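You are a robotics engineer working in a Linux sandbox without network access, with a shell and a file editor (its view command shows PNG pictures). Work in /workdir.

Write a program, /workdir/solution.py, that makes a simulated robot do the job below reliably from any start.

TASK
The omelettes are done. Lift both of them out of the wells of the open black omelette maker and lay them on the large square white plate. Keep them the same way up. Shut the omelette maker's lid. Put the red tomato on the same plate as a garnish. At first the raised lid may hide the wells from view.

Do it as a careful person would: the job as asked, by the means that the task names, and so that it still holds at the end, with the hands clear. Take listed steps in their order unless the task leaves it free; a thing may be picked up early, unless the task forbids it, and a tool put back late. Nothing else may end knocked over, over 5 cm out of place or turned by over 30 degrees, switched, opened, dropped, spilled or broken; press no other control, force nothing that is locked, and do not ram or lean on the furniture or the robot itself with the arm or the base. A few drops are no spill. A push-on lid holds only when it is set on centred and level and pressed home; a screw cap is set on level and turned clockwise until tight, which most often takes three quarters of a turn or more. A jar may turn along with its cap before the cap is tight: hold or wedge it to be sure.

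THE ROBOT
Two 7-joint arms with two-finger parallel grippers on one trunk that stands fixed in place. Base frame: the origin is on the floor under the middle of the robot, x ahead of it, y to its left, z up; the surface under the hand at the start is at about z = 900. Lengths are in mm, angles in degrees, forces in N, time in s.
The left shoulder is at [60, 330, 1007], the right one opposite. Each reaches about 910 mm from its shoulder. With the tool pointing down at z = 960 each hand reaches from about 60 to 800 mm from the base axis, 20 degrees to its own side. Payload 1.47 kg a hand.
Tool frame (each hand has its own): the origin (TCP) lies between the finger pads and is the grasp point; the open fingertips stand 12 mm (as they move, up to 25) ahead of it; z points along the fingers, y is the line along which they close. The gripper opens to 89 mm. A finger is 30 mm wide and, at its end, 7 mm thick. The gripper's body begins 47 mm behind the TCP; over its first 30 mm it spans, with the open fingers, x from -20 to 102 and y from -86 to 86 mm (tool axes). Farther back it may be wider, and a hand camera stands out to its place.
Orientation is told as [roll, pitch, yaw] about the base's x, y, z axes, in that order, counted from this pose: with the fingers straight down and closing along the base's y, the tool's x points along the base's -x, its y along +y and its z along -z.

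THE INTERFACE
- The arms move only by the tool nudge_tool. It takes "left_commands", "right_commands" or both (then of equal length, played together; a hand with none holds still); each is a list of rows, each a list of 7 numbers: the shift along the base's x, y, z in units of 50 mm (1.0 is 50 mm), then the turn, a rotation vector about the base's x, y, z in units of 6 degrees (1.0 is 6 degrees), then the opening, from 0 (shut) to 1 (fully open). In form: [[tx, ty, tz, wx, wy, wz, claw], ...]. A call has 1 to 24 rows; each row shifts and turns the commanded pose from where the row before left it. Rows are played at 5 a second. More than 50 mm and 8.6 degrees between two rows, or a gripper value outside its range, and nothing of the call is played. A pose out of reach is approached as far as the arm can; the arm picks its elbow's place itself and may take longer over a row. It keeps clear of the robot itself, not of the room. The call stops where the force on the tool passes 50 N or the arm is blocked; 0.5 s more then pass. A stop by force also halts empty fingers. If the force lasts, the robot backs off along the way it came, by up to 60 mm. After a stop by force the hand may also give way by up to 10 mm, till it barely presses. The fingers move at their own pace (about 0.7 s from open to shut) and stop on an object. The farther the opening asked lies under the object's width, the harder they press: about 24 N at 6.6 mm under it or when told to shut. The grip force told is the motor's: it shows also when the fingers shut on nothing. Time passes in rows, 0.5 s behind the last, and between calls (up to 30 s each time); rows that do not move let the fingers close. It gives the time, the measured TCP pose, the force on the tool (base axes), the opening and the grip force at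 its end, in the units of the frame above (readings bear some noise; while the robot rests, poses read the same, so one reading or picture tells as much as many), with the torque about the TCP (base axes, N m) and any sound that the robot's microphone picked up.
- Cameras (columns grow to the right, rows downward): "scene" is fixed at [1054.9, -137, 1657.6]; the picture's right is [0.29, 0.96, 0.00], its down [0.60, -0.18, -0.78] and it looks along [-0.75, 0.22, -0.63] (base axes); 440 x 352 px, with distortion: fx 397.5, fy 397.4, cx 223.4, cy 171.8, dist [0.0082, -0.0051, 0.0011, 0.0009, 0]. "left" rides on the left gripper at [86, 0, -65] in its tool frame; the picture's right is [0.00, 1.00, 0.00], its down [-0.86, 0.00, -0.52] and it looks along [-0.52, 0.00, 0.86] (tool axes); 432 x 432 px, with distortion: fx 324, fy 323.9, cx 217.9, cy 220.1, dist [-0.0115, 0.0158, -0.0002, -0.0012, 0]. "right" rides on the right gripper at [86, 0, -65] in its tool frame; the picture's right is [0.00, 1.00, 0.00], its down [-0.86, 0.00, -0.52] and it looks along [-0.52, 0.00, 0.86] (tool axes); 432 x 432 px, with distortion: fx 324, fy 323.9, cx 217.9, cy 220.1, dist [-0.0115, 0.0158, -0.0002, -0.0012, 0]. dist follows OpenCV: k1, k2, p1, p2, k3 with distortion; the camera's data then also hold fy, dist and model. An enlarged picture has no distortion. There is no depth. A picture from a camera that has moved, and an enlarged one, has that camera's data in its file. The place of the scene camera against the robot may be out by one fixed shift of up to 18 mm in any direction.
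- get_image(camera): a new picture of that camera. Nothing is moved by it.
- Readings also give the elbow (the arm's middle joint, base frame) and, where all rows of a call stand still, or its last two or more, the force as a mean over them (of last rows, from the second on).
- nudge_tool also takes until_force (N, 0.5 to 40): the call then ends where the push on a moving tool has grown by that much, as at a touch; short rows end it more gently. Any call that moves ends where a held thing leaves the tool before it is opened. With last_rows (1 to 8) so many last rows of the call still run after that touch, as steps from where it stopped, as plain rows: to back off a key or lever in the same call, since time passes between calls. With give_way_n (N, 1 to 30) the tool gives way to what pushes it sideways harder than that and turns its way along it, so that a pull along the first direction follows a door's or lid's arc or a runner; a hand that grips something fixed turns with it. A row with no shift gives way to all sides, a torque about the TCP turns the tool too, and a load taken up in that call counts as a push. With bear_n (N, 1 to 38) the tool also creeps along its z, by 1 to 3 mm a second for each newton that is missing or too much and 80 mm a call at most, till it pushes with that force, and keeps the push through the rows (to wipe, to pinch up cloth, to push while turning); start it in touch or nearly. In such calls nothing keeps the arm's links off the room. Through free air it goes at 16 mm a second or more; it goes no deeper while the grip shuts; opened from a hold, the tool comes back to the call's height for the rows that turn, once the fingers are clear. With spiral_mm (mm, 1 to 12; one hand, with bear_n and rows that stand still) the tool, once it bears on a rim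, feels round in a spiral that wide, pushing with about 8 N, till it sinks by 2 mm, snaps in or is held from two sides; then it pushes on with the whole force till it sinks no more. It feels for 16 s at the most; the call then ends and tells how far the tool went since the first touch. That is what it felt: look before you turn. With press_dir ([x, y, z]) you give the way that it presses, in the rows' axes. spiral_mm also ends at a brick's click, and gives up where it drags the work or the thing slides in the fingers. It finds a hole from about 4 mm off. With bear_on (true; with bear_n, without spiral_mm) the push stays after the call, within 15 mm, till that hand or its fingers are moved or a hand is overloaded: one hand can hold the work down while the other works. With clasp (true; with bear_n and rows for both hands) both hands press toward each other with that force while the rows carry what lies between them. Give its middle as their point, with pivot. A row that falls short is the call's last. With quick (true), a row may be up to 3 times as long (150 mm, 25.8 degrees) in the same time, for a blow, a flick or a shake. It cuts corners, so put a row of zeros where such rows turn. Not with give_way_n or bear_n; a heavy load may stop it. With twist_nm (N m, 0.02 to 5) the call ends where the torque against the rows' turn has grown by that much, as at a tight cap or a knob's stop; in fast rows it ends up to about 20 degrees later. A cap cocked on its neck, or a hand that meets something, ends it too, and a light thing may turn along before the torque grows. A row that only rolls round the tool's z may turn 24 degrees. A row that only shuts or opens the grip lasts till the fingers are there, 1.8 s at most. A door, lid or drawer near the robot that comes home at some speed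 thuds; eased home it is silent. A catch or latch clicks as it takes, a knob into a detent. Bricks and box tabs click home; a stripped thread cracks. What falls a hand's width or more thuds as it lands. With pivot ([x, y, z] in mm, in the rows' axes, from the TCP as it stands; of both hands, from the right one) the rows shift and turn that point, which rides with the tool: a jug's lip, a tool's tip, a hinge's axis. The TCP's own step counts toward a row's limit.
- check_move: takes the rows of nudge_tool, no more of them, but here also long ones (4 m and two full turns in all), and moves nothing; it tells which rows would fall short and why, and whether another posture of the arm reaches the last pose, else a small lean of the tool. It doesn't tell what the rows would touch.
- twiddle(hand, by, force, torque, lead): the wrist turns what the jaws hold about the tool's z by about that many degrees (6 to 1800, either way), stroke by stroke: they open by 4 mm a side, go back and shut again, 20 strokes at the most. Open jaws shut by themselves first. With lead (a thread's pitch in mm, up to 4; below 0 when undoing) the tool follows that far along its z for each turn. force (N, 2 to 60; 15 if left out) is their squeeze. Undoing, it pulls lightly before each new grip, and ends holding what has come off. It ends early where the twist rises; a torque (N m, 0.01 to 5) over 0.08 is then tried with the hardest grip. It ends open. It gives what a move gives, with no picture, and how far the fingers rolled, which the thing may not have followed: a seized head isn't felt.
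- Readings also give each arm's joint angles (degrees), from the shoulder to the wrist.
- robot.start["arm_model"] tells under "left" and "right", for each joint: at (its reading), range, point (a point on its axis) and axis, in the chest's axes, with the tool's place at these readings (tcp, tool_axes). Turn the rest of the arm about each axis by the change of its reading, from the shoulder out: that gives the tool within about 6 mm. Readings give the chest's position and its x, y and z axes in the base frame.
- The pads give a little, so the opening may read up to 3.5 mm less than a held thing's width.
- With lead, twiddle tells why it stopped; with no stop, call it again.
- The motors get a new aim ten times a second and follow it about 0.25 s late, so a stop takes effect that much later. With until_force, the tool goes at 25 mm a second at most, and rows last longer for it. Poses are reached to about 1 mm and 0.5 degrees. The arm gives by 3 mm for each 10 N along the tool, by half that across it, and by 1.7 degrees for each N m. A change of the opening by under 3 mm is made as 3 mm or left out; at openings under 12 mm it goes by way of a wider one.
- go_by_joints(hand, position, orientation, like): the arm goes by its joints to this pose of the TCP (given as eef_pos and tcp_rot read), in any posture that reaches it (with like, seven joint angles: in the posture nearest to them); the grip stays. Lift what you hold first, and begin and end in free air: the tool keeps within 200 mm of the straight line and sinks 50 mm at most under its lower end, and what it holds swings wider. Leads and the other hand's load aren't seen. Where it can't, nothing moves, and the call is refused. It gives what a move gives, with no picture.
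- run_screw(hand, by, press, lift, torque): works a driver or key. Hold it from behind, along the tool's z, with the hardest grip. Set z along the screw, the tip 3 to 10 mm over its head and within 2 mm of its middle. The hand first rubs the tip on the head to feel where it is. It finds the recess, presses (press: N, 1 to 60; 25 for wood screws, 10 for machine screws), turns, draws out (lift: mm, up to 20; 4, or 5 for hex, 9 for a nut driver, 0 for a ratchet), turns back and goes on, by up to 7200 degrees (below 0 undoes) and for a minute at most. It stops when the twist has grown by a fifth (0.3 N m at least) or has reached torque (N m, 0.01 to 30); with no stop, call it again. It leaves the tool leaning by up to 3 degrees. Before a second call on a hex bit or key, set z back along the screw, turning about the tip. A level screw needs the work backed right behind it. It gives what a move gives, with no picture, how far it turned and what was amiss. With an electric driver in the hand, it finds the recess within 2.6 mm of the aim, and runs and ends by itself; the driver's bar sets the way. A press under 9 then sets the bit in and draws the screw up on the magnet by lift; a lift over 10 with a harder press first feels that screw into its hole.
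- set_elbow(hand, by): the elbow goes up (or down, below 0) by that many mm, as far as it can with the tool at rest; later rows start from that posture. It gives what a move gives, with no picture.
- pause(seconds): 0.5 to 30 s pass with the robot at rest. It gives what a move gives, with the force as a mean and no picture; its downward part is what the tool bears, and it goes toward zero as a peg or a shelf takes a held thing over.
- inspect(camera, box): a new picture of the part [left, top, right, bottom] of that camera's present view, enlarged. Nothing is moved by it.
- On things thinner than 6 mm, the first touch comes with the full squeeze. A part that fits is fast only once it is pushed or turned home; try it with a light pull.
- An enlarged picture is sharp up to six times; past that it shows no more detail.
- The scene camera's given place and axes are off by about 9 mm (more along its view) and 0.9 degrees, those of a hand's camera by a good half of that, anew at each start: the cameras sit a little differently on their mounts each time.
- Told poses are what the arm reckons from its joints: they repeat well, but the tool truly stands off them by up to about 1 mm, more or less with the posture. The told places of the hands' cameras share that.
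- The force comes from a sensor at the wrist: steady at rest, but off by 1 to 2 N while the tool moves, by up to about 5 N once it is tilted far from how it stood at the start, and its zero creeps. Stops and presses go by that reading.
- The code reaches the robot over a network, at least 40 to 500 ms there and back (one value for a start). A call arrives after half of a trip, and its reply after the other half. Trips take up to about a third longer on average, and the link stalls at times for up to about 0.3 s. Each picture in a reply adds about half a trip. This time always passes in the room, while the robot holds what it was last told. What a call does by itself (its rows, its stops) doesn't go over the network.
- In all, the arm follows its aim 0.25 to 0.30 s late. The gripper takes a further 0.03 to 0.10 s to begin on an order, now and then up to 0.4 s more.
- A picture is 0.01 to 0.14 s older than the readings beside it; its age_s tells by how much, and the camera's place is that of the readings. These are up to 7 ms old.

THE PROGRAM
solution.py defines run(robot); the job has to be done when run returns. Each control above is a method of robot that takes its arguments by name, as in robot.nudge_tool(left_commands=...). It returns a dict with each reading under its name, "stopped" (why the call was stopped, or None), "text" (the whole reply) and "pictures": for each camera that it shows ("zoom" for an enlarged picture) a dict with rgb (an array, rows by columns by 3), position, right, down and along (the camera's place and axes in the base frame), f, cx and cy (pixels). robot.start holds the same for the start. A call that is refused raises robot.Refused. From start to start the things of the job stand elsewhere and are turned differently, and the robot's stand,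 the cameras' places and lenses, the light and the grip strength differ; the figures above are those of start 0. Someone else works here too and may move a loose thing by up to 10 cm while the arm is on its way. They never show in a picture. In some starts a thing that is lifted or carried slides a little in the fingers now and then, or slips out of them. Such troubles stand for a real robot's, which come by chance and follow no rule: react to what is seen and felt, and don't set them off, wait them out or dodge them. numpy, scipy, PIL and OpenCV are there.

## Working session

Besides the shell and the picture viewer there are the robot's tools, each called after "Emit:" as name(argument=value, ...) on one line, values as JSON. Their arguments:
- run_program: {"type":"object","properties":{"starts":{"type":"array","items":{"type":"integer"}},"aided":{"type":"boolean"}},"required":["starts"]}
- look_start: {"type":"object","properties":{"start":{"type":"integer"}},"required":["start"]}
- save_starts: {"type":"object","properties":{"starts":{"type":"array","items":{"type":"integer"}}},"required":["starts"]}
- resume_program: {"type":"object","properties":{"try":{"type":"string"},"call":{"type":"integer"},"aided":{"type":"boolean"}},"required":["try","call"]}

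Start 0 reads:
clock: 0.0
left_eef_pos: [305.6, 244.5, 1265.8]
left_tcp_rot: [-0.2, 0.0, 0.1]
left_wrist_force: [0.0, 0.0, 0.0]
left_torque: [0.0, 0.0, 0.0]
left_width: 88.9
left_grip_force: 0.0
left_joint angles: [67.2, -32.7, -23.6, 90.4, -14.2, 119.2, -140.1]
left_elbow: [33.0, 447.1, 1280.2]
right_eef_pos: [315.5, -56.2, 1266.2]
right_tcp_rot: [0.0, -0.1, 0.0]
right_wrist_force: [0.0, 0.0, 0.0]
right_torque: [0.0, 0.0, 0.0]
right_width: 88.9
right_grip_force: 0.0
right_joint angles: [41.0, -7.2, 5.1, 73.5, 0.7, 113.6, -133.7]
right_elbow: [69.1, -316.0, 1304.1]
chest position: [0.0, -0.2, 1007.1]
chest axes: [[1.0, 0.0004, 0.0], [-0.0004, 1.0, 0.0], [0.0, 0.0, 1.0]]
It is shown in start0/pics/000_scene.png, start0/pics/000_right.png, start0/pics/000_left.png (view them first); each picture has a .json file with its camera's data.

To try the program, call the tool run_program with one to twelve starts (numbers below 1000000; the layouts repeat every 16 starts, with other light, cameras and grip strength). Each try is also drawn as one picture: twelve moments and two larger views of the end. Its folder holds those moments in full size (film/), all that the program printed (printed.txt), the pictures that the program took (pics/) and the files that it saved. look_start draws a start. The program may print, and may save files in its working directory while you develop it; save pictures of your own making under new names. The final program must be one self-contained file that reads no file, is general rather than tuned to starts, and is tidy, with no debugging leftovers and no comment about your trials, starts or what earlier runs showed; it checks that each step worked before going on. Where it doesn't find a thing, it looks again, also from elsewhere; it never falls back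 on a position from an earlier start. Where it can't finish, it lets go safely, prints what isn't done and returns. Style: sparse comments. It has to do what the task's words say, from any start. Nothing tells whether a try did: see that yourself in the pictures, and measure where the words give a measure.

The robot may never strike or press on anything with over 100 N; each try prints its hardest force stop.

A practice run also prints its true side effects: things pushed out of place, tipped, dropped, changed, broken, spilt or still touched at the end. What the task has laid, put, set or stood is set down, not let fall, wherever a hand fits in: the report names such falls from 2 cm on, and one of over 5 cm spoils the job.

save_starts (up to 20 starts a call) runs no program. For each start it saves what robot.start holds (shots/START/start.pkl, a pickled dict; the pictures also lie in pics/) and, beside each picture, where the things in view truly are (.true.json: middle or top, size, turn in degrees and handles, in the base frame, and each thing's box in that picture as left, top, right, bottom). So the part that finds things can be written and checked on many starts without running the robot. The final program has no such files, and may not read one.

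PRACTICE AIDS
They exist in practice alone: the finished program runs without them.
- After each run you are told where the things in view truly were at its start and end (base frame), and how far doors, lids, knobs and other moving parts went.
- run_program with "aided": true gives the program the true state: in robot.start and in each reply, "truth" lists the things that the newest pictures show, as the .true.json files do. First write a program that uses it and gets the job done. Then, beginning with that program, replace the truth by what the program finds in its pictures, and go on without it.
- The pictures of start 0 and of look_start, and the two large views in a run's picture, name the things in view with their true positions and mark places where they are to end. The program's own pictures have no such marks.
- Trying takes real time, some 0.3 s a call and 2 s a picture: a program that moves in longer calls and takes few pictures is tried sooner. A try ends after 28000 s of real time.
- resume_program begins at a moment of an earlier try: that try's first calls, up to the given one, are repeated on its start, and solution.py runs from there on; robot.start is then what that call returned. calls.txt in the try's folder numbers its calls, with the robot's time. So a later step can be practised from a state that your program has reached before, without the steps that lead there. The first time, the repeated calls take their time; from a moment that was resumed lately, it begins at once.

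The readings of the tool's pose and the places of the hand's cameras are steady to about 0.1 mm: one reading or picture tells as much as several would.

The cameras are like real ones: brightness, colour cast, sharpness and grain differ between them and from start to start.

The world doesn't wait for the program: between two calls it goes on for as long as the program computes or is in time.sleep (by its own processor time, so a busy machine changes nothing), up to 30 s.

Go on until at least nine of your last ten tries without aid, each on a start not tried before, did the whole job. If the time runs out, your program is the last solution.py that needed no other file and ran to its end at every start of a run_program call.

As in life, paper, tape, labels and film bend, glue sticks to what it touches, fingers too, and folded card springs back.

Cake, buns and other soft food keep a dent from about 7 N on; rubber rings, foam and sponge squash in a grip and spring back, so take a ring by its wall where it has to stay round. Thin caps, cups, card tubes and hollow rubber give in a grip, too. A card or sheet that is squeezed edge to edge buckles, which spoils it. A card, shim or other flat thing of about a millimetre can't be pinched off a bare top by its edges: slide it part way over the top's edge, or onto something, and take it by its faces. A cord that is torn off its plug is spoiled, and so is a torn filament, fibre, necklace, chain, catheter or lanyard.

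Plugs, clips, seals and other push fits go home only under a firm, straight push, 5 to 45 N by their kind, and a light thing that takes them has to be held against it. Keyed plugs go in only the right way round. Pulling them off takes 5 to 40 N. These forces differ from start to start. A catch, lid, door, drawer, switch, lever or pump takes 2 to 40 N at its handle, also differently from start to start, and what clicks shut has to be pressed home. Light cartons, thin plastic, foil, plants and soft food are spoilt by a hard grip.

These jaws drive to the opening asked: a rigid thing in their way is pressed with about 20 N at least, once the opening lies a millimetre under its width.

```bash
cd /workdir; ls -laR . | head -60; cat start0/pics/*.json; nproc; free -g; python3 -c "import sys,cv2,numpy,scipy;print(sys.version,cv2.__version__,numpy.__version__,scipy.__version__)"
```

```text
.:
total 16
drwxr-xr-x  4 agent agent 4096 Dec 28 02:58 .
drwxr-xr-x 22 root  root  4096 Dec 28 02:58 ..
drwxr-xr-x  2 agent agent 4096 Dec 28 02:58 pics
drwxr-xr-x  3 agent agent 4096 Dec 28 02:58 start0

./pics:
total 8
drwxr-xr-x 2 agent agent 4096 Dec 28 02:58 .
drwxr-xr-x 4 agent agent 4096 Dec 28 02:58 ..

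./start0:
total 12
drwxr-xr-x 3 agent agent 4096 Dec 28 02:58 .
drwxr-xr-x 4 agent agent 4096 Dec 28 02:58 ..
drwxr-xr-x 2 agent agent 4096 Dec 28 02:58 pics

./start0/pics:
total 760
drwxr-xr-x 2 agent agent   4096 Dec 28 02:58 .
drwxr-xr-x 3 agent agent   4096 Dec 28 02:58 ..
-rw-r--r-- 1 agent agent    274 Jan  1  1970 000_left.json
-rw-r--r-- 1 agent agent 231866 Jan  1  1970 000_left.png
-rw-r--r-- 1 agent agent    270 Jan  1  1970 000_right.json
-rw-r--r-- 1 agent agent 254950 Jan  1  1970 000_right.png
-rw-r--r-- 1 agent agent    274 Jan  1  1970 000_scene.json
-rw-r--r-- 1 agent agent 262573 Jan  1  1970 000_scene.png
{"position": [220.3, 245.1, 1330.0], "right": [-0.0009, 1.0, -0.0025], "down": [0.8562, 0.002, 0.5167], "along": [0.5167, -0.0017, -0.8562], "f": 324.0, "cx": 217.9, "cy": 220.1, "fy": 323.9, "dist": [-0.0115, 0.0158, -0.0002, -0.0012, 0], "model": "radial", "age_s": 0.033}{"position": [229.0, -56.1, 1330.5], "right": [-0.0, 1.0, 0.0019], "down": [0.8553, -0.001, 0.5181], "along": [0.5181, 0.0017, -0.8553], "f": 324.0, "cx": 217.9, "cy": 220.1, "fy": 323.9, "dist": [-0.0115, 0.0158, -0.0002, -0.0012, 0], "model": "radial", "age_s": 0.019}{"position": [1054.9, -137.0, 1657.6], "right": [0.2874, 0.9578, 0.0], "down": [0.5995, -0.1799, -0.7799], "along": [-0.747, 0.2241, -0.6259], "f": 397.5, "cx": 223.4, "cy": 171.8, "fy": 397.4, "dist": [0.0082, -0.0051, 0.0011, 0.0009, 0], "model": "radial", "age_s": 0.054}2
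               total        used        free      shared  buff/cache   available
Mem:               3           0           3           0           0           3
Swap:              0           0           0
3.13.15 (main, Aug  5 2026, 12:25:43) [GCC 15.3.0] 4.12.0 2.3.5 1.16.1
```

View /workdir/start0/pics/000_scene.png

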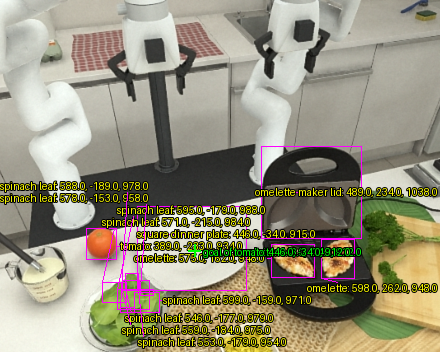

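View /workdir/start0/pics/000_right.png

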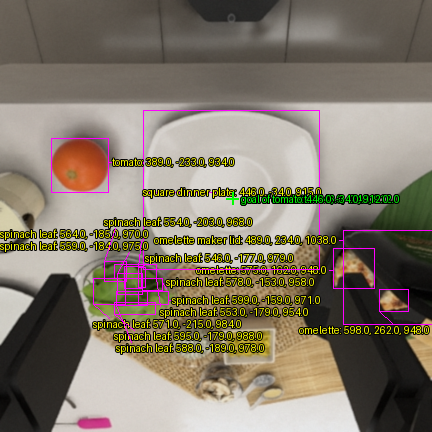

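View /workdir/start0/pics/000_left.png

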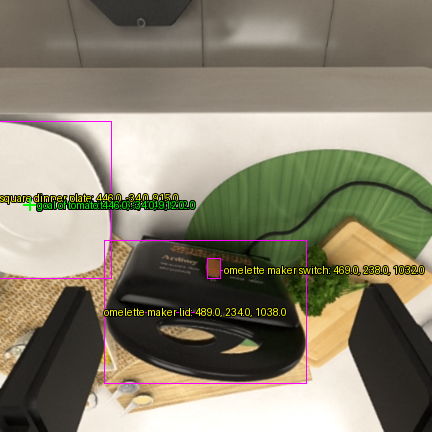

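Emit:
save_starts(starts=[0,1,2,3,4,5,6,7,8,9,10,11,12,13,14,15])

```text
shots/0: start.pkl, pics/000_scene.true.json, pics/000_right.true.json, pics/000_left.true.json
shots/1: start.pkl, pics/000_scene.true.json, pics/000_right.true.json, pics/000_left.true.json
shots/2: start.pkl, pics/000_scene.true.json, pics/000_right.true.json, pics/000_left.true.json
shots/3: start.pkl, pics/000_scene.true.json, pics/000_right.true.json, pics/000_left.true.json
shots/4: start.pkl, pics/000_scene.true.json, pics/000_right.true.json, pics/000_left.true.json
shots/5: start.pkl, pics/000_scene.true.json, pics/000_right.true.json, pics/000_left.true.json
shots/6: start.pkl, pics/000_scene.true.json, pics/000_right.true.json, pics/000_left.true.json
shots/7: start.pkl, pics/000_scene.true.json, pics/000_right.true.json, pics/000_left.true.json
shots/8: start.pkl, pics/000_scene.true.json, pics/000_right.true.json, pics/000_left.true.json
shots/9: start.pkl, pics/000_scene.true.json, pics/000_right.true.json, pics/000_left.true.json
shots/10: start.pkl, pics/000_scene.true.json, pics/000_right.true.json, pics/000_left.true.json
shots/11: start.pkl, pics/000_scene.true.json, pics/000_right.true.json, pics/000_left.true.json
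shots/12: start.pkl, pics/000_scene.true.json, pics/000_right.true.json, pics/000_left.true.json
shots/13: start.pkl, pics/000_scene.true.json, pics/000_right.true.json, pics/000_left.true.json
shots/14: start.pkl, pics/000_scene.true.json, pics/000_right.true.json, pics/000_left.true.json
shots/15: start.pkl, pics/000_scene.true.json, pics/000_right.true.json, pics/000_left.true.json
```

```bash
cd /workdir; ls -R shots/0; cat shots/0/pics/000_scene.true.json; echo; python3 -c "
import pickle
s=pickle.load(open('shots/0/start.pkl','rb'))
for k,v in s.items():
    if k=='pictures':
        for c,p in v.items(): print(c,{a:(b.shape if a=='rgb' else b) for a,b in p.items()})
    else: print(k,':',v)
"
```

```text
shots/0:
pics
start.pkl

shots/0/pics:
000_left.json
000_left.png
000_left.true.json
000_right.json
000_right.png
000_right.true.json
000_scene.json
000_scene.png
000_scene.true.json
{"time_s": 0.0, "things": [{"name": "omelette", "centre": [575.0, 162.0, 948.0], "corners": [[526.0, 143.0, 950.0], [576.0, 131.0, 947.0], [624.0, 183.0, 944.0], [573.0, 194.0, 948.0]], "top_z": 961.0, "box": [271, 244, 314, 277]}, {"name": "square dinner plate", "centre": [446.0, -34.0, 915.0], "size": [248.0, 248.0, 26.0], "yaw": 89.0, "tilt": 2, "foot_top_z": [897.0, 934.0], "box": [137, 206, 246, 290]}, {"name": "omelette", "centre": [598.0, 262.0, 948.0], "corners": [[557.0, 297.0, 945.0], [608.0, 220.0, 947.0], [640.0, 228.0, 948.0], [588.0, 305.0, 946.0]], "top_z": 960.0, "box": [321, 239, 354, 278]}, {"name": "omelette maker lid", "centre": [489.0, 234.0, 1038.0], "handles": [[475.0, 236.0, 1156.0]], "moves": "turns", "axis": [-0.22, -0.97, -0.01], "pivot": [518.0, 228.0, 954.0], "now": 99.0, "shut_open": [0.0, 99.0], "box": [261, 146, 361, 238]}, {"name": "tomato", "centre":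 [389.0, -233.0, 934.0], "corners": [[356.0, -227.0, 938.0], [382.0, -266.0, 938.0], [423.0, -235.0, 934.0], [396.0, -200.0, 938.0]], "top_z": 967.0, "box": [86, 228, 116, 259]}, {"name": "omelette maker switch", "centre": [469.0, 238.0, 1032.0], "handles": [[465.0, 239.0, 1022.0]], "moves": "turns", "axis": [-0.22, -0.97, -0.01], "pivot": [471.0, 238.0, 1032.0], "now": -11.0, "shut_open": [-11.0, 11.0]}, {"name": "spinach leaf", "centre": [546.0, -177.0, 979.0], "size": [42.0, 24.0, 6.0], "yaw": -167.0, "tilt": 14, "foot_top_z": [972.0, 985.0], "box": [125, 273, 138, 289]}, {"name": "spinach leaf", "centre": [559.0, -184.0, 975.0], "size": [63.0, 38.0, 7.0], "yaw": -8.0, "tilt": 8, "foot_top_z": [968.0, 982.0], "box": [122, 280, 139, 290]}, {"name": "spinach leaf", "centre": [564.0, -185.0, 970.0], "size": [66.0, 41.0, 7.0], "yaw": -38.0, "tilt": 14, "foot_top_z": [959.0, 980.0]}, {"name": "spinach leaf", "centre": [554.0, -203.0, 968.0], "size": [58.0, 37.0, 6.0], "yaw": -20.0, "tilt": 8, "foot_top_z": [960.0, 975.0]}, {"name": "spinach leaf", "centre": [553.0, -179.0, 954.0], "size": [66.0, 44.0, 8.0], "yaw": 68.0, "tilt": 33, "foot_top_z": [937.0, 972.0], "box": [138, 280, 149, 290]}, {"name": "spinach leaf", "centre": [571.0, -215.0, 984.0], "size": [64.0, 38.0, 7.0], "yaw": 131.0, "tilt": 12, "foot_top_z": [975.0, 993.0], "box": [102, 282, 126, 302]}, {"name": "spinach leaf", "centre": [595.0, -179.0, 988.0], "size": [58.0, 37.0, 8.0], "yaw": -95.0, "tilt": 28, "foot_top_z": [970.0, 1006.0], "box": [117, 289, 149, 309]}, {"name": "spinach leaf", "centre": [578.0, -153.0, 958.0], "size": [40.0, 28.0, 9.0], "yaw": -119.0, "tilt": 54, "foot_top_z": [936.0, 980.0], "box": [140, 289, 153, 295]}, {"name": "spinach leaf", "centre": [588.0, -189.0, 978.0], "size": [56.0, 42.0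, 7.0], "yaw": -87.0, "tilt": 13, "foot_top_z": [968.0, 989.0], "box": [120, 307, 134, 312]}, {"name": "spinach leaf", "centre": [599.0, -159.0, 971.0], "size": [59.0, 35.0, 6.0], "yaw": 100.0, "tilt": 6, "foot_top_z": [964.0, 977.0], "box": [134, 292, 159, 312]}]}
stopped : None
text : clock: 0.0
left_eef_pos: [305.6, 244.5, 1265.8]
left_tcp_rot: [-0.2, 0.0, 0.1]
left_wrist_force: [0.0, 0.0, 0.0]
left_torque: [0.0, 0.0, 0.0]
left_width: 88.9
left_grip_force: 0.0
left_joint angles: [67.2, -32.7, -23.6, 90.4, -14.2, 119.2, -140.1]
left_elbow: [33.0, 447.1, 1280.2]
right_eef_pos: [315.5, -56.2, 1266.2]
right_tcp_rot: [0.0, -0.1, 0.0]
right_wrist_force: [0.0, 0.0, 0.0]
right_torque: [0.0, 0.0, 0.0]
right_width: 88.9
right_grip_force: 0.0
right_joint angles: [41.0, -7.2, 5.1, 73.5, 0.7, 113.6, -133.7]
right_elbow: [69.1, -316.0, 1304.1]
chest position: [0.0, -0.2, 1007.1]
chest axes: [[1.0, 0.0004, 0.0], [-0.0004, 1.0, 0.0], [0.0, 0.0, 1.0]]
clock : 0.0
left_eef_pos : [305.6, 244.5, 1265.8]
left_tcp_rot : [-0.2, 0.0, 0.1]
left_wrist_force : [0.0, 0.0, 0.0]
left_torque : [0.0, 0.0, 0.0]
left_width : 88.9
left_grip_force : 0.0
left_joint angles : [67.2, -32.7, -23.6, 90.4, -14.2, 119.2, -140.1]
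left_elbow : [33.0, 447.1, 1280.2]
right_eef_pos : [315.5, -56.2, 1266.2]
right_tcp_rot : [0.0, -0.1, 0.0]
right_wrist_force : [0.0, 0.0, 0.0]
right_torque : [0.0, 0.0, 0.0]
right_width : 88.9
right_grip_force : 0.0
right_joint angles : [41.0, -7.2, 5.1, 73.5, 0.7, 113.6, -133.7]
right_elbow : [69.1, -316.0, 1304.1]
chest position : [0.0, -0.2, 1007.1]
chest axes : [[1.0, 0.0004, 0.0], [-0.0004, 1.0, 0.0], [0.0, 0.0, 1.0]]
scene {'position': array([1054.9, -137. , 1657.6]), 'right': array([0.2874, 0.9578, 0.    ]), 'down': array([ 0.5995, -0.1799, -0.7799]), 'along': array([-0.747 ,  0.2241, -0.6259]), 'f': 397.5, 'cx': 223.4, 'cy': 171.8, 'fy': 397.4, 'dist': array([ 0.0082, -0.0051,  0.0011,  0.0009,  0.    ]), 'model': 'radial', 'age_s': 0.054, 'rgb': (352, 440, 3)}
right {'position': array([ 229. ,  -56.1, 1330.5]), 'right': array([-0.    ,  1.    ,  0.0019]), 'down': array([ 0.8553, -0.001 ,  0.5181]), 'along': array([ 0.5181,  0.0017, -0.8553]), 'f': 324.0, 'cx': 217.9, 'cy': 220.1, 'fy': 323.9, 'dist': array([-0.0115,  0.0158, -0.0002, -0.0012,  0.    ]), 'model': 'radial', 'age_s': 0.019, 'rgb': (432, 432, 3)}
left {'position': array([ 220.3,  245.1, 1330. ]), 'right': array([-9.0e-04,  1.0e+00, -2.5e-03]), 'down': array([0.8562, 0.002 , 0.5167]), 'along': array([ 0.5167, -0.0017, -0.8562]), 'f': 324.0, 'cx': 217.9, 'cy': 220.1, 'fy': 323.9, 'dist': array([-0.0115,  0.0158, -0.0002, -0.0012,  0.    ]), 'model': 'radial', 'age_s': 0.033, 'rgb': (432, 432, 3)}
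arm_model : {'left': {'at': [67.15, -32.71, -23.64, 90.41, -14.19, 119.16, -140.08], 'range': [[-175.0, 175.0], [-116.0, 118.0], [-175.0, 175.0], [-3.0, 181.0], [-175.0, 175.0], [-95.0, 178.0], [-175.0, 175.0]], 'point': [[60.0, 330.0, 0.0], [60.0, 330.0, 0.0], [-1.5, 475.9, 246.5], [33.6, 446.8, 272.5], [247.3, 293.9, 505.5], [247.3, 293.9, 505.5], [305.6, 244.8, 408.6]], 'axis': [[0.0, 0.0, -1.0], [0.9215, 0.3883, 0.0], [0.2098, -0.4979, -0.8414], [0.7132, 0.6667, -0.2167], [-0.6703, 0.5581, -0.489], [0.6411, 0.7674, -0.003], [0.0004, 0.0035, 1.0]], 'slides': [False, False, False, False, False, False, False], 'tcp': [305.6, 244.3, 258.8], 'tool_axes': [[-1.0, -0.0008, 0.0004], [-0.0008, 1.0, -0.0035], [-0.0004, -0.0035, -1.0]]}, 'right': {'at': [41.0, -7.19, 5.09, 73.47, 0.68, 113.61, -133.67], 'range': [[-175.0, 175.0], [-116.0, 118.0], [-175.0, 175.0], [-3.0, 181.0], [-175.0, 175.0], [-95.0, 178.0], [-175.0, 175.0]], 'point': [[60.0, -330.0, 0.0], [60.0, -330.0, 0.0], [32.3, -354.1, 290.7], [68.4, -316.5, 297.2], [262.8, -111.5, 505.8], [262.8, -111.5, 505.8], [315.4, -56.5, 408.9]], 'axis': [[0.0, 0.0, 1.0], [-0.6561, 0.7547, 0.0], [-0.0945, -0.0822, 0.9921], [-0.7199, 0.694, -0.0111], [0.6324, 0.6623, 0.4018], [-0.7232, 0.6906, -0.0002], [0.001, 0.0008, -1.0]], 'slides': [False, False, False, False, False, False, False], 'tcp': [315.6, -56.4, 259.1], 'tool_axes': [[-1.0, 0.0001, -0.001], [0.0001, 1.0, 0.0008], [0.001, 0.0008, -1.0]]}}
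```

```bash
cd /workdir; mkdir -p dev; cat > dev/sheet.py <<'E'
import pickle,numpy as np,cv2,json
for cam in ['scene','left','right']:
    ims=[]
    for i in range(16):
        s=pickle.load(open(f'shots/{i}/start.pkl','rb'))
        im=s['pictures'][cam]['rgb'][:,:,::-1].copy()
        cv2.putText(im,str(i),(5,25),0,0.9,(0,0,255),2)
        ims.append(im)
    cv2.imwrite(f'dev/sheet_{cam}.png',np.vstack([np.hstack(ims[r*4:r*4+4]) for r in range(4)]))
for i in range(16):
    s=pickle.load(open(f'shots/{i}/start.pkl','rb'))
    print(i,s['left_eef_pos'],s['right_eef_pos'],s['pictures']['scene']['position'],s['chest position'])
    seen=set()
    for cam in ['scene','left','right']:
        for t in json.load(open(f'shots/{i}/pics/000_{cam}.true.json'))['things']:
            if 'spinach leaf' in t['name']: continue
            k=(t['name'],tuple(t['centre']))
            if k in seen: continue
            seen.add(k)
            print('   ',{a:b for a,b in t.items() if a not in('box','moves','corners')})
E
python3 dev/sheet.py
```

```text
0 [305.6, 244.5, 1265.8] [315.5, -56.2, 1266.2] [1054.9 -137.  1657.6] [0.0, -0.2, 1007.1]
    {'name': 'omelette', 'centre': [575.0, 162.0, 948.0], 'top_z': 961.0}
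    {'name': 'square dinner plate', 'centre': [446.0, -34.0, 915.0], 'size': [248.0, 248.0, 26.0], 'yaw': 89.0, 'tilt': 2, 'foot_top_z': [897.0, 934.0]}
    {'name': 'omelette', 'centre': [598.0, 262.0, 948.0], 'top_z': 960.0}
    {'name': 'omelette maker lid', 'centre': [489.0, 234.0, 1038.0], 'handles': [[475.0, 236.0, 1156.0]], 'axis': [-0.22, -0.97, -0.01], 'pivot': [518.0, 228.0, 954.0], 'now': 99.0, 'shut_open': [0.0, 99.0]}
    {'name': 'tomato', 'centre': [389.0, -233.0, 934.0], 'top_z': 967.0}
    {'name': 'omelette maker switch', 'centre': [469.0, 238.0, 1032.0], 'handles': [[465.0, 239.0, 1022.0]], 'axis': [-0.22, -0.97, -0.01], 'pivot': [471.0, 238.0, 1032.0], 'now': -11.0, 'shut_open': [-11.0, 11.0]}
1 [293.0, 129.6, 1266.3] [302.8, -104.2, 1265.4] [ 889.9  481.5 1560.4] [-0.1, 0.2, 1007.0]
    {'name': 'omelette', 'centre': [575.0, 112.0, 948.0], 'top_z': 961.0}
    {'name': 'square dinner plate', 'centre': [446.0, -84.0, 915.0], 'size': [248.0, 248.0, 26.0], 'yaw': 89.0, 'tilt': 2, 'foot_top_z': [897.0, 934.0]}
    {'name': 'omelette', 'centre': [598.0, 212.0, 948.0], 'top_z': 960.0}
    {'name': 'omelette maker lid', 'centre': [489.0, 184.0, 1038.0], 'handles': [[475.0, 186.0, 1156.0]], 'axis': [-0.22, -0.97, -0.01], 'pivot': [518.0, 178.0, 954.0], 'now': 99.0, 'shut_open': [0.0, 99.0]}
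    {'name': 'tomato', 'centre': [387.0, -262.0, 934.0], 'top_z': 967.0}
    {'name': 'omelette maker switch', 'centre': [469.0, 188.0, 1032.0], 'handles': [[465.0, 189.0, 1022.0]], 'axis': [-0.22, -0.97, -0.01], 'pivot': [471.0, 188.0, 1032.0], 'now': -11.0, 'shut_open': [-11.0, 11.0]}
2 [277.7, 158.7, 1265.5] [306.0, -93.4, 1266.7] [ 667.6 -618.5 1661.9] [-0.0, 0.0, 1007.0]
    {'name': 'omelette', 'centre': [575.0, 112.0, 948.0], 'top_z': 961.0}
    {'name': 'square dinner plate', 'centre': [446.0, -84.0, 915.0], 'size': [248.0, 248.0, 26.0], 'yaw': 89.0, 'tilt': 2, 'foot_top_z': [897.0, 934.0]}
    {'name': 'omelette', 'centre': [598.0, 212.0, 948.0], 'top_z': 960.0}
    {'name': 'omelette maker lid', 'centre': [489.0, 184.0, 1038.0], 'handles': [[475.0, 186.0, 1156.0]], 'axis': [-0.22, -0.97, -0.01], 'pivot': [518.0, 178.0, 954.0], 'now': 99.0, 'shut_open': [0.0, 99.0]}
    {'name': 'tomato', 'centre': [352.0, -271.0, 934.0], 'top_z': 967.0}
    {'name': 'omelette maker switch', 'centre': [469.0, 188.0, 1032.0], 'handles': [[465.0, 189.0, 1022.0]], 'axis': [-0.22, -0.97, -0.01], 'pivot': [471.0, 188.0, 1032.0], 'now': -11.0, 'shut_open': [-11.0, 11.0]}
3 [273.1, 167.8, 1290.1] [306.2, -94.1, 1265.6] [ 781.3 -440.1 1784.5] [0.1, -0.1, 1007.0]
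    {'name': 'omelette', 'centre': [625.0, 112.0, 948.0], 'top_z': 961.0}
    {'name': 'square dinner plate', 'centre': [496.0, -84.0, 915.0], 'size': [248.0, 248.0, 26.0], 'yaw': 88.0, 'tilt': 2, 'foot_top_z': [897.0, 934.0]}
    {'name': 'omelette', 'centre': [648.0, 212.0, 948.0], 'top_z': 960.0}
    {'name': 'omelette maker lid', 'centre': [539.0, 184.0, 1038.0], 'handles': [[525.0, 186.0, 1156.0]], 'axis': [-0.22, -0.97, -0.01], 'pivot': [568.0, 178.0, 954.0], 'now': 99.0, 'shut_open': [0.0, 99.0]}
    {'name': 'tomato', 'centre': [438.0, -264.0, 934.0], 'top_z': 967.0}
    {'name': 'omelette maker switch', 'centre': [519.0, 188.0, 1032.0], 'handles': [[515.0, 189.0, 1022.0]], 'axis': [-0.22, -0.97, -0.01], 'pivot': [521.0, 188.0, 1032.0], 'now': -11.0, 'shut_open': [-11.0, 11.0]}
4 [316.1, 230.9, 1265.5] [388.9, -45.2, 1265.7] [ 807.  -548.4 2088. ] [0.1, 0.0, 1007.0]
    {'name': 'omelette', 'centre': [575.0, 162.0, 948.0], 'top_z': 961.0}
    {'name': 'square dinner plate', 'centre': [446.0, -34.0, 915.0], 'size': [248.0, 248.0, 26.0], 'yaw': 89.0, 'tilt': 2, 'foot_top_z': [897.0, 934.0]}
    {'name': 'omelette', 'centre': [598.0, 262.0, 948.0], 'top_z': 960.0}
    {'name': 'omelette maker lid', 'centre': [489.0, 234.0, 1038.0], 'handles': [[475.0, 236.0, 1156.0]], 'axis': [-0.22, -0.97, -0.01], 'pivot': [518.0, 228.0, 954.0], 'now': 99.0, 'shut_open': [0.0, 99.0]}
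    {'name': 'tomato', 'centre': [352.0, -222.0, 934.0], 'top_z': 967.0}
    {'name': 'omelette maker switch', 'centre': [469.0, 238.0, 1032.0], 'handles': [[465.0, 239.0, 1022.0]], 'axis': [-0.22, -0.97, -0.01], 'pivot': [471.0, 238.0, 1032.0], 'now': -11.0, 'shut_open': [-11.0, 11.0]}
5 [355.8, 163.9, 1265.6] [302.7, -106.5, 1265.1] [ 997.4 -195.7 1761.5] [-0.1, -0.1, 1007.0]
    {'name': 'omelette', 'centre': [625.0, 112.0, 948.0], 'top_z': 961.0}
    {'name': 'square dinner plate', 'centre': [496.0, -85.0, 915.0], 'size': [248.0, 248.0, 26.0], 'yaw': 89.0, 'tilt': 2, 'foot_top_z': [897.0, 934.0]}
    {'name': 'omelette', 'centre': [648.0, 212.0, 948.0], 'top_z': 960.0}
    {'name': 'omelette maker lid', 'centre': [539.0, 183.0, 1038.0], 'handles': [[526.0, 186.0, 1156.0]], 'axis': [-0.22, -0.97, -0.01], 'pivot': [568.0, 178.0, 954.0], 'now': 99.0, 'shut_open': [0.0, 99.0]}
    {'name': 'tomato', 'centre': [415.0, -267.0, 934.0], 'top_z': 967.0}
    {'name': 'omelette maker switch', 'centre': [519.0, 188.0, 1032.0], 'handles': [[515.0, 189.0, 1022.0]], 'axis': [-0.22, -0.97, -0.01], 'pivot': [521.0, 188.0, 1032.0], 'now': -11.0, 'shut_open': [-11.0, 11.0]}
    {'name': 'omelette maker', 'centre': [670.0, 154.0, 933.0], 'size': [215.0, 227.0, 58.0], 'yaw': 77.0, 'tilt': 2, 'foot_top_z': [899.0, 966.0]}
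6 [309.1, 240.6, 1294.5] [316.1, -54.8, 1266.1] [ 772.4 -546.9 1645.1] [-0.1, -0.1, 1007.1]
    {'name': 'omelette', 'centre': [625.0, 162.0, 948.0], 'top_z': 961.0}
    {'name': 'square dinner plate', 'centre': [496.0, -34.0, 915.0], 'size': [248.0, 248.0, 26.0], 'yaw': 89.0, 'tilt': 2, 'foot_top_z': [897.0, 934.0]}
    {'name': 'omelette', 'centre': [648.0, 262.0, 948.0], 'top_z': 960.0}
    {'name': 'omelette maker lid', 'centre': [539.0, 234.0, 1038.0], 'handles': [[525.0, 236.0, 1156.0]], 'axis': [-0.22, -0.97, -0.01], 'pivot': [568.0, 228.0, 954.0], 'now': 99.0, 'shut_open': [0.0, 99.0]}
    {'name': 'tomato', 'centre': [401.0, -214.0, 934.0], 'top_z': 967.0}
    {'name': 'omelette maker switch', 'centre': [519.0, 238.0, 1032.0], 'handles': [[515.0, 239.0, 1022.0]], 'axis': [-0.22, -0.97, -0.01], 'pivot': [521.0, 238.0, 1032.0], 'now': -11.0, 'shut_open': [-11.0, 11.0]}
7 [300.2, 112.5, 1265.7] [351.9, -171.9, 1265.5] [ 885.9 -630.5 1606.4] [-0.1, 0.0, 1007.0]
    {'name': 'omelette', 'centre': [625.0, 62.0, 948.0], 'top_z': 961.0}
    {'name': 'square dinner plate', 'centre': [500.0, -135.0, 915.0], 'size': [248.0, 248.0, 26.0], 'yaw': 87.0, 'tilt': 2, 'foot_top_z': [897.0, 934.0]}
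    {'name': 'omelette', 'centre': [648.0, 162.0, 948.0], 'top_z': 960.0}
    {'name': 'omelette maker lid', 'centre': [539.0, 133.0, 1038.0], 'handles': [[526.0, 136.0, 1156.0]], 'axis': [-0.22, -0.97, -0.01], 'pivot': [568.0, 128.0, 954.0], 'now': 99.0, 'shut_open': [0.0, 99.0]}
    {'name': 'tomato', 'centre': [417.0, -303.0, 934.0], 'top_z': 967.0}
    {'name': 'omelette maker switch', 'centre': [519.0, 138.0, 1032.0], 'handles': [[515.0, 139.0, 1022.0]], 'axis': [-0.22, -0.97, -0.01], 'pivot': [521.0, 138.0, 1032.0], 'now': -11.0, 'shut_open': [-11.0, 11.0]}
8 [351.1, 174.2, 1265.8] [302.9, -105.2, 1265.8] [ 661.6 -671.  1582.6] [0.2, -0.1, 1006.9]
    {'name': 'omelette', 'centre': [575.0, 112.0, 948.0], 'top_z': 961.0}
    {'name': 'square dinner plate', 'centre': [451.0, -85.0, 915.0], 'size': [248.0, 248.0, 26.0], 'yaw': 87.0, 'tilt': 2, 'foot_top_z': [897.0, 934.0]}
    {'name': 'omelette', 'centre': [598.0, 212.0, 948.0], 'top_z': 960.0}
    {'name': 'omelette maker lid', 'centre': [489.0, 184.0, 1038.0], 'handles': [[475.0, 186.0, 1156.0]], 'axis': [-0.22, -0.97, -0.01], 'pivot': [518.0, 178.0, 954.0], 'now': 99.0, 'shut_open': [0.0, 99.0]}
    {'name': 'tomato', 'centre': [363.0, -259.0, 934.0], 'top_z': 967.0}
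    {'name': 'omelette maker switch', 'centre': [469.0, 188.0, 1032.0], 'handles': [[465.0, 189.0, 1022.0]], 'axis': [-0.22, -0.97, -0.01], 'pivot': [471.0, 188.0, 1032.0], 'now': -11.0, 'shut_open': [-11.0, 11.0]}
    {'name': 'omelette maker', 'centre': [620.0, 154.0, 933.0], 'size': [215.0, 227.0, 58.0], 'yaw': 77.0, 'tilt': 2, 'foot_top_z': [899.0, 966.0]}
9 [350.2, 175.8, 1266.1] [298.4, -116.0, 1265.8] [ 790.6 -874.1 1861. ] [0.1, 0.0, 1007.1]
    {'name': 'omelette', 'centre': [575.0, 112.0, 948.0], 'top_z': 961.0}
    {'name': 'square dinner plate', 'centre': [446.0, -84.0, 915.0], 'size': [248.0, 248.0, 26.0], 'yaw': 89.0, 'tilt': 2, 'foot_top_z': [897.0, 934.0]}
    {'name': 'omelette', 'centre': [598.0, 212.0, 948.0], 'top_z': 960.0}
    {'name': 'omelette maker lid', 'centre': [489.0, 184.0, 1038.0], 'handles': [[475.0, 186.0, 1156.0]], 'axis': [-0.22, -0.97, -0.01], 'pivot': [518.0, 178.0, 954.0], 'now': 99.0, 'shut_open': [0.0, 99.0]}
    {'name': 'tomato', 'centre': [353.0, -263.0, 934.0], 'top_z': 967.0}
    {'name': 'omelette maker switch', 'centre': [469.0, 188.0, 1032.0], 'handles': [[465.0, 189.0, 1022.0]], 'axis': [-0.22, -0.97, -0.01], 'pivot': [471.0, 188.0, 1032.0], 'now': -11.0, 'shut_open': [-11.0, 11.0]}
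    {'name': 'omelette maker', 'centre': [620.0, 154.0, 933.0], 'size': [215.0, 227.0, 58.0], 'yaw': 77.0, 'tilt': 2, 'foot_top_z': [899.0, 966.0]}
10 [288.3, 139.2, 1311.5] [314.2, -63.6, 1266.1] [1141.4 -301.8 1564.9] [-0.1, -0.1, 1007.0]
    {'name': 'omelette', 'centre': [625.0, 112.0, 948.0], 'top_z': 961.0}
    {'name': 'square dinner plate', 'centre': [495.0, -84.0, 915.0], 'size': [248.0, 248.0, 26.0], 'yaw': 89.0, 'tilt': 2, 'foot_top_z': [897.0, 934.0]}
    {'name': 'omelette', 'centre': [648.0, 212.0, 948.0], 'top_z': 960.0}
    {'name': 'omelette maker lid', 'centre': [539.0, 184.0, 1038.0], 'handles': [[525.0, 186.0, 1156.0]], 'axis': [-0.22, -0.97, -0.01], 'pivot': [568.0, 178.0, 954.0], 'now': 99.0, 'shut_open': [0.0, 99.0]}
    {'name': 'tomato', 'centre': [449.0, -275.0, 934.0], 'top_z': 967.0}
    {'name': 'omelette maker switch', 'centre': [519.0, 188.0, 1032.0], 'handles': [[515.0, 189.0, 1022.0]], 'axis': [-0.22, -0.97, -0.01], 'pivot': [521.0, 188.0, 1032.0], 'now': -11.0, 'shut_open': [-11.0, 11.0]}
11 [278.1, 159.6, 1310.0] [327.5, -329.5, 1230.1] [ 846.  453. 1649.] [0.1, -0.2, 1007.2]
    {'name': 'omelette', 'centre': [525.0, 162.0, 948.0], 'top_z': 961.0}
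    {'name': 'square dinner plate', 'centre': [396.0, -34.0, 915.0], 'size': [248.0, 248.0, 26.0], 'yaw': 89.0, 'tilt': 2, 'foot_top_z': [897.0, 934.0]}
    {'name': 'omelette', 'centre': [548.0, 262.0, 948.0], 'top_z': 960.0}
    {'name': 'omelette maker lid', 'centre': [439.0, 233.0, 1038.0], 'handles': [[426.0, 236.0, 1156.0]], 'axis': [-0.22, -0.97, -0.01], 'pivot': [468.0, 228.0, 954.0], 'now': 99.0, 'shut_open': [0.0, 99.0]}
    {'name': 'tomato', 'centre': [518.0, -374.0, 934.0], 'top_z': 967.0}
    {'name': 'small whisk', 'centre': [377.0, -379.0, 982.0], 'size': [33.0, 31.0, 197.0], 'yaw': 91.0, 'tilt': 43, 'foot_top_z': [894.0, 1069.0]}
    {'name': 'measuring jug', 'centre': [396.0, -365.0, 941.0], 'size': [137.0, 97.0, 82.0], 'yaw': -112.0, 'tilt': 0, 'foot_top_z': [900.0, 982.0], 'handles': [[372.0, -423.0, 952.0]]}
    {'name': 'omelette maker switch', 'centre': [419.0, 238.0, 1032.0], 'handles': [[415.0, 239.0, 1022.0]], 'axis': [-0.22, -0.97, -0.01], 'pivot': [421.0, 238.0, 1032.0], 'now': -11.0, 'shut_open': [-11.0, 11.0]}
12 [317.6, 228.7, 1265.4] [306.5, -93.7, 1265.8] [ 751.5 -339.  1802.2] [-0.0, -0.0, 1007.0]
    {'name': 'omelette', 'centre': [575.0, 162.0, 948.0], 'top_z': 961.0}
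    {'name': 'square dinner plate', 'centre': [445.0, -34.0, 915.0], 'size': [248.0, 248.0, 26.0], 'yaw': 89.0, 'tilt': 2, 'foot_top_z': [897.0, 934.0]}
    {'name': 'omelette', 'centre': [598.0, 262.0, 948.0], 'top_z': 960.0}
    {'name': 'omelette maker lid', 'centre': [489.0, 234.0, 1038.0], 'handles': [[475.0, 236.0, 1156.0]], 'axis': [-0.22, -0.97, -0.01], 'pivot': [518.0, 228.0, 954.0], 'now': 99.0, 'shut_open': [0.0, 99.0]}
    {'name': 'tomato', 'centre': [359.0, -222.0, 934.0], 'top_z': 967.0}
    {'name': 'omelette maker switch', 'centre': [469.0, 238.0, 1032.0], 'handles': [[465.0, 239.0, 1022.0]], 'axis': [-0.22, -0.97, -0.01], 'pivot': [471.0, 238.0, 1032.0], 'now': -11.0, 'shut_open': [-11.0, 11.0]}
13 [325.1, 218.3, 1266.1] [315.1, -54.5, 1266.1] [1007.1  224.4 1724. ] [-0.1, -0.1, 1006.9]
    {'name': 'omelette', 'centre': [625.0, 162.0, 948.0], 'top_z': 961.0}
    {'name': 'square dinner plate', 'centre': [496.0, -34.0, 915.0], 'size': [248.0, 248.0, 26.0], 'yaw': 89.0, 'tilt': 2, 'foot_top_z': [897.0, 934.0]}
    {'name': 'omelette', 'centre': [648.0, 262.0, 948.0], 'top_z': 960.0}
    {'name': 'omelette maker lid', 'centre': [539.0, 234.0, 1038.0], 'handles': [[525.0, 236.0, 1156.0]], 'axis': [-0.22, -0.97, -0.01], 'pivot': [568.0, 228.0, 954.0], 'now': 99.0, 'shut_open': [0.0, 99.0]}
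    {'name': 'tomato', 'centre': [425.0, -215.0, 934.0], 'top_z': 967.0}
    {'name': 'omelette maker switch', 'centre': [519.0, 238.0, 1032.0], 'handles': [[515.0, 239.0, 1022.0]], 'axis': [-0.22, -0.97, -0.01], 'pivot': [521.0, 238.0, 1032.0], 'now': -11.0, 'shut_open': [-11.0, 11.0]}
14 [315.8, 231.8, 1265.7] [312.9, -67.8, 1266.0] [ 830.5 -244.2 1798.2] [0.1, -0.1, 1007.0]
    {'name': 'omelette', 'centre': [575.0, 162.0, 948.0], 'top_z': 961.0}
    {'name': 'square dinner plate', 'centre': [451.0, -35.0, 915.0], 'size': [248.0, 248.0, 26.0], 'yaw': 87.0, 'tilt': 2, 'foot_top_z': [897.0, 934.0]}
    {'name': 'omelette', 'centre': [598.0, 262.0, 948.0], 'top_z': 960.0}
    {'name': 'omelette maker lid', 'centre': [489.0, 234.0, 1038.0], 'handles': [[475.0, 236.0, 1156.0]], 'axis': [-0.22, -0.97, -0.01], 'pivot': [518.0, 228.0, 954.0], 'now': 99.0, 'shut_open': [0.0, 99.0]}
    {'name': 'tomato', 'centre': [372.0, -207.0, 934.0], 'top_z': 967.0}
    {'name': 'omelette maker switch', 'centre': [469.0, 238.0, 1032.0], 'handles': [[465.0, 239.0, 1022.0]], 'axis': [-0.22, -0.97, -0.01], 'pivot': [471.0, 238.0, 1032.0], 'now': -11.0, 'shut_open': [-11.0, 11.0]}
15 [321.9, 222.4, 1266.2] [298.3, -116.9, 1265.6] [1052.5  -57.3 1685.3] [0.2, -0.0, 1007.1]
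    {'name': 'omelette', 'centre': [575.0, 112.0, 948.0], 'top_z': 961.0}
    {'name': 'square dinner plate', 'centre': [445.0, -85.0, 915.0], 'size': [248.0, 248.0, 26.0], 'yaw': 89.0, 'tilt': 2, 'foot_top_z': [897.0, 934.0]}
    {'name': 'omelette', 'centre': [598.0, 212.0, 948.0], 'top_z': 960.0}
    {'name': 'omelette maker lid', 'centre': [489.0, 184.0, 1038.0], 'handles': [[475.0, 186.0, 1156.0]], 'axis': [-0.22, -0.97, -0.01], 'pivot': [518.0, 178.0, 954.0], 'now': 99.0, 'shut_open': [0.0, 99.0]}
    {'name': 'tomato', 'centre': [370.0, -290.0, 934.0], 'top_z': 967.0}
    {'name': 'omelette maker switch', 'centre': [469.0, 188.0, 1032.0], 'handles': [[465.0, 189.0, 1022.0]], 'axis': [-0.22, -0.97, -0.01], 'pivot': [471.0, 188.0, 1032.0], 'now': -11.0, 'shut_open': [-11.0, 11.0]}
    {'name': 'parsley bunch', 'centre': [565.0, 393.0, 962.0], 'size': [216.0, 107.0, 89.0], 'yaw': 90.0, 'tilt': 2, 'foot_top_z': [915.0, 1008.0]}
```

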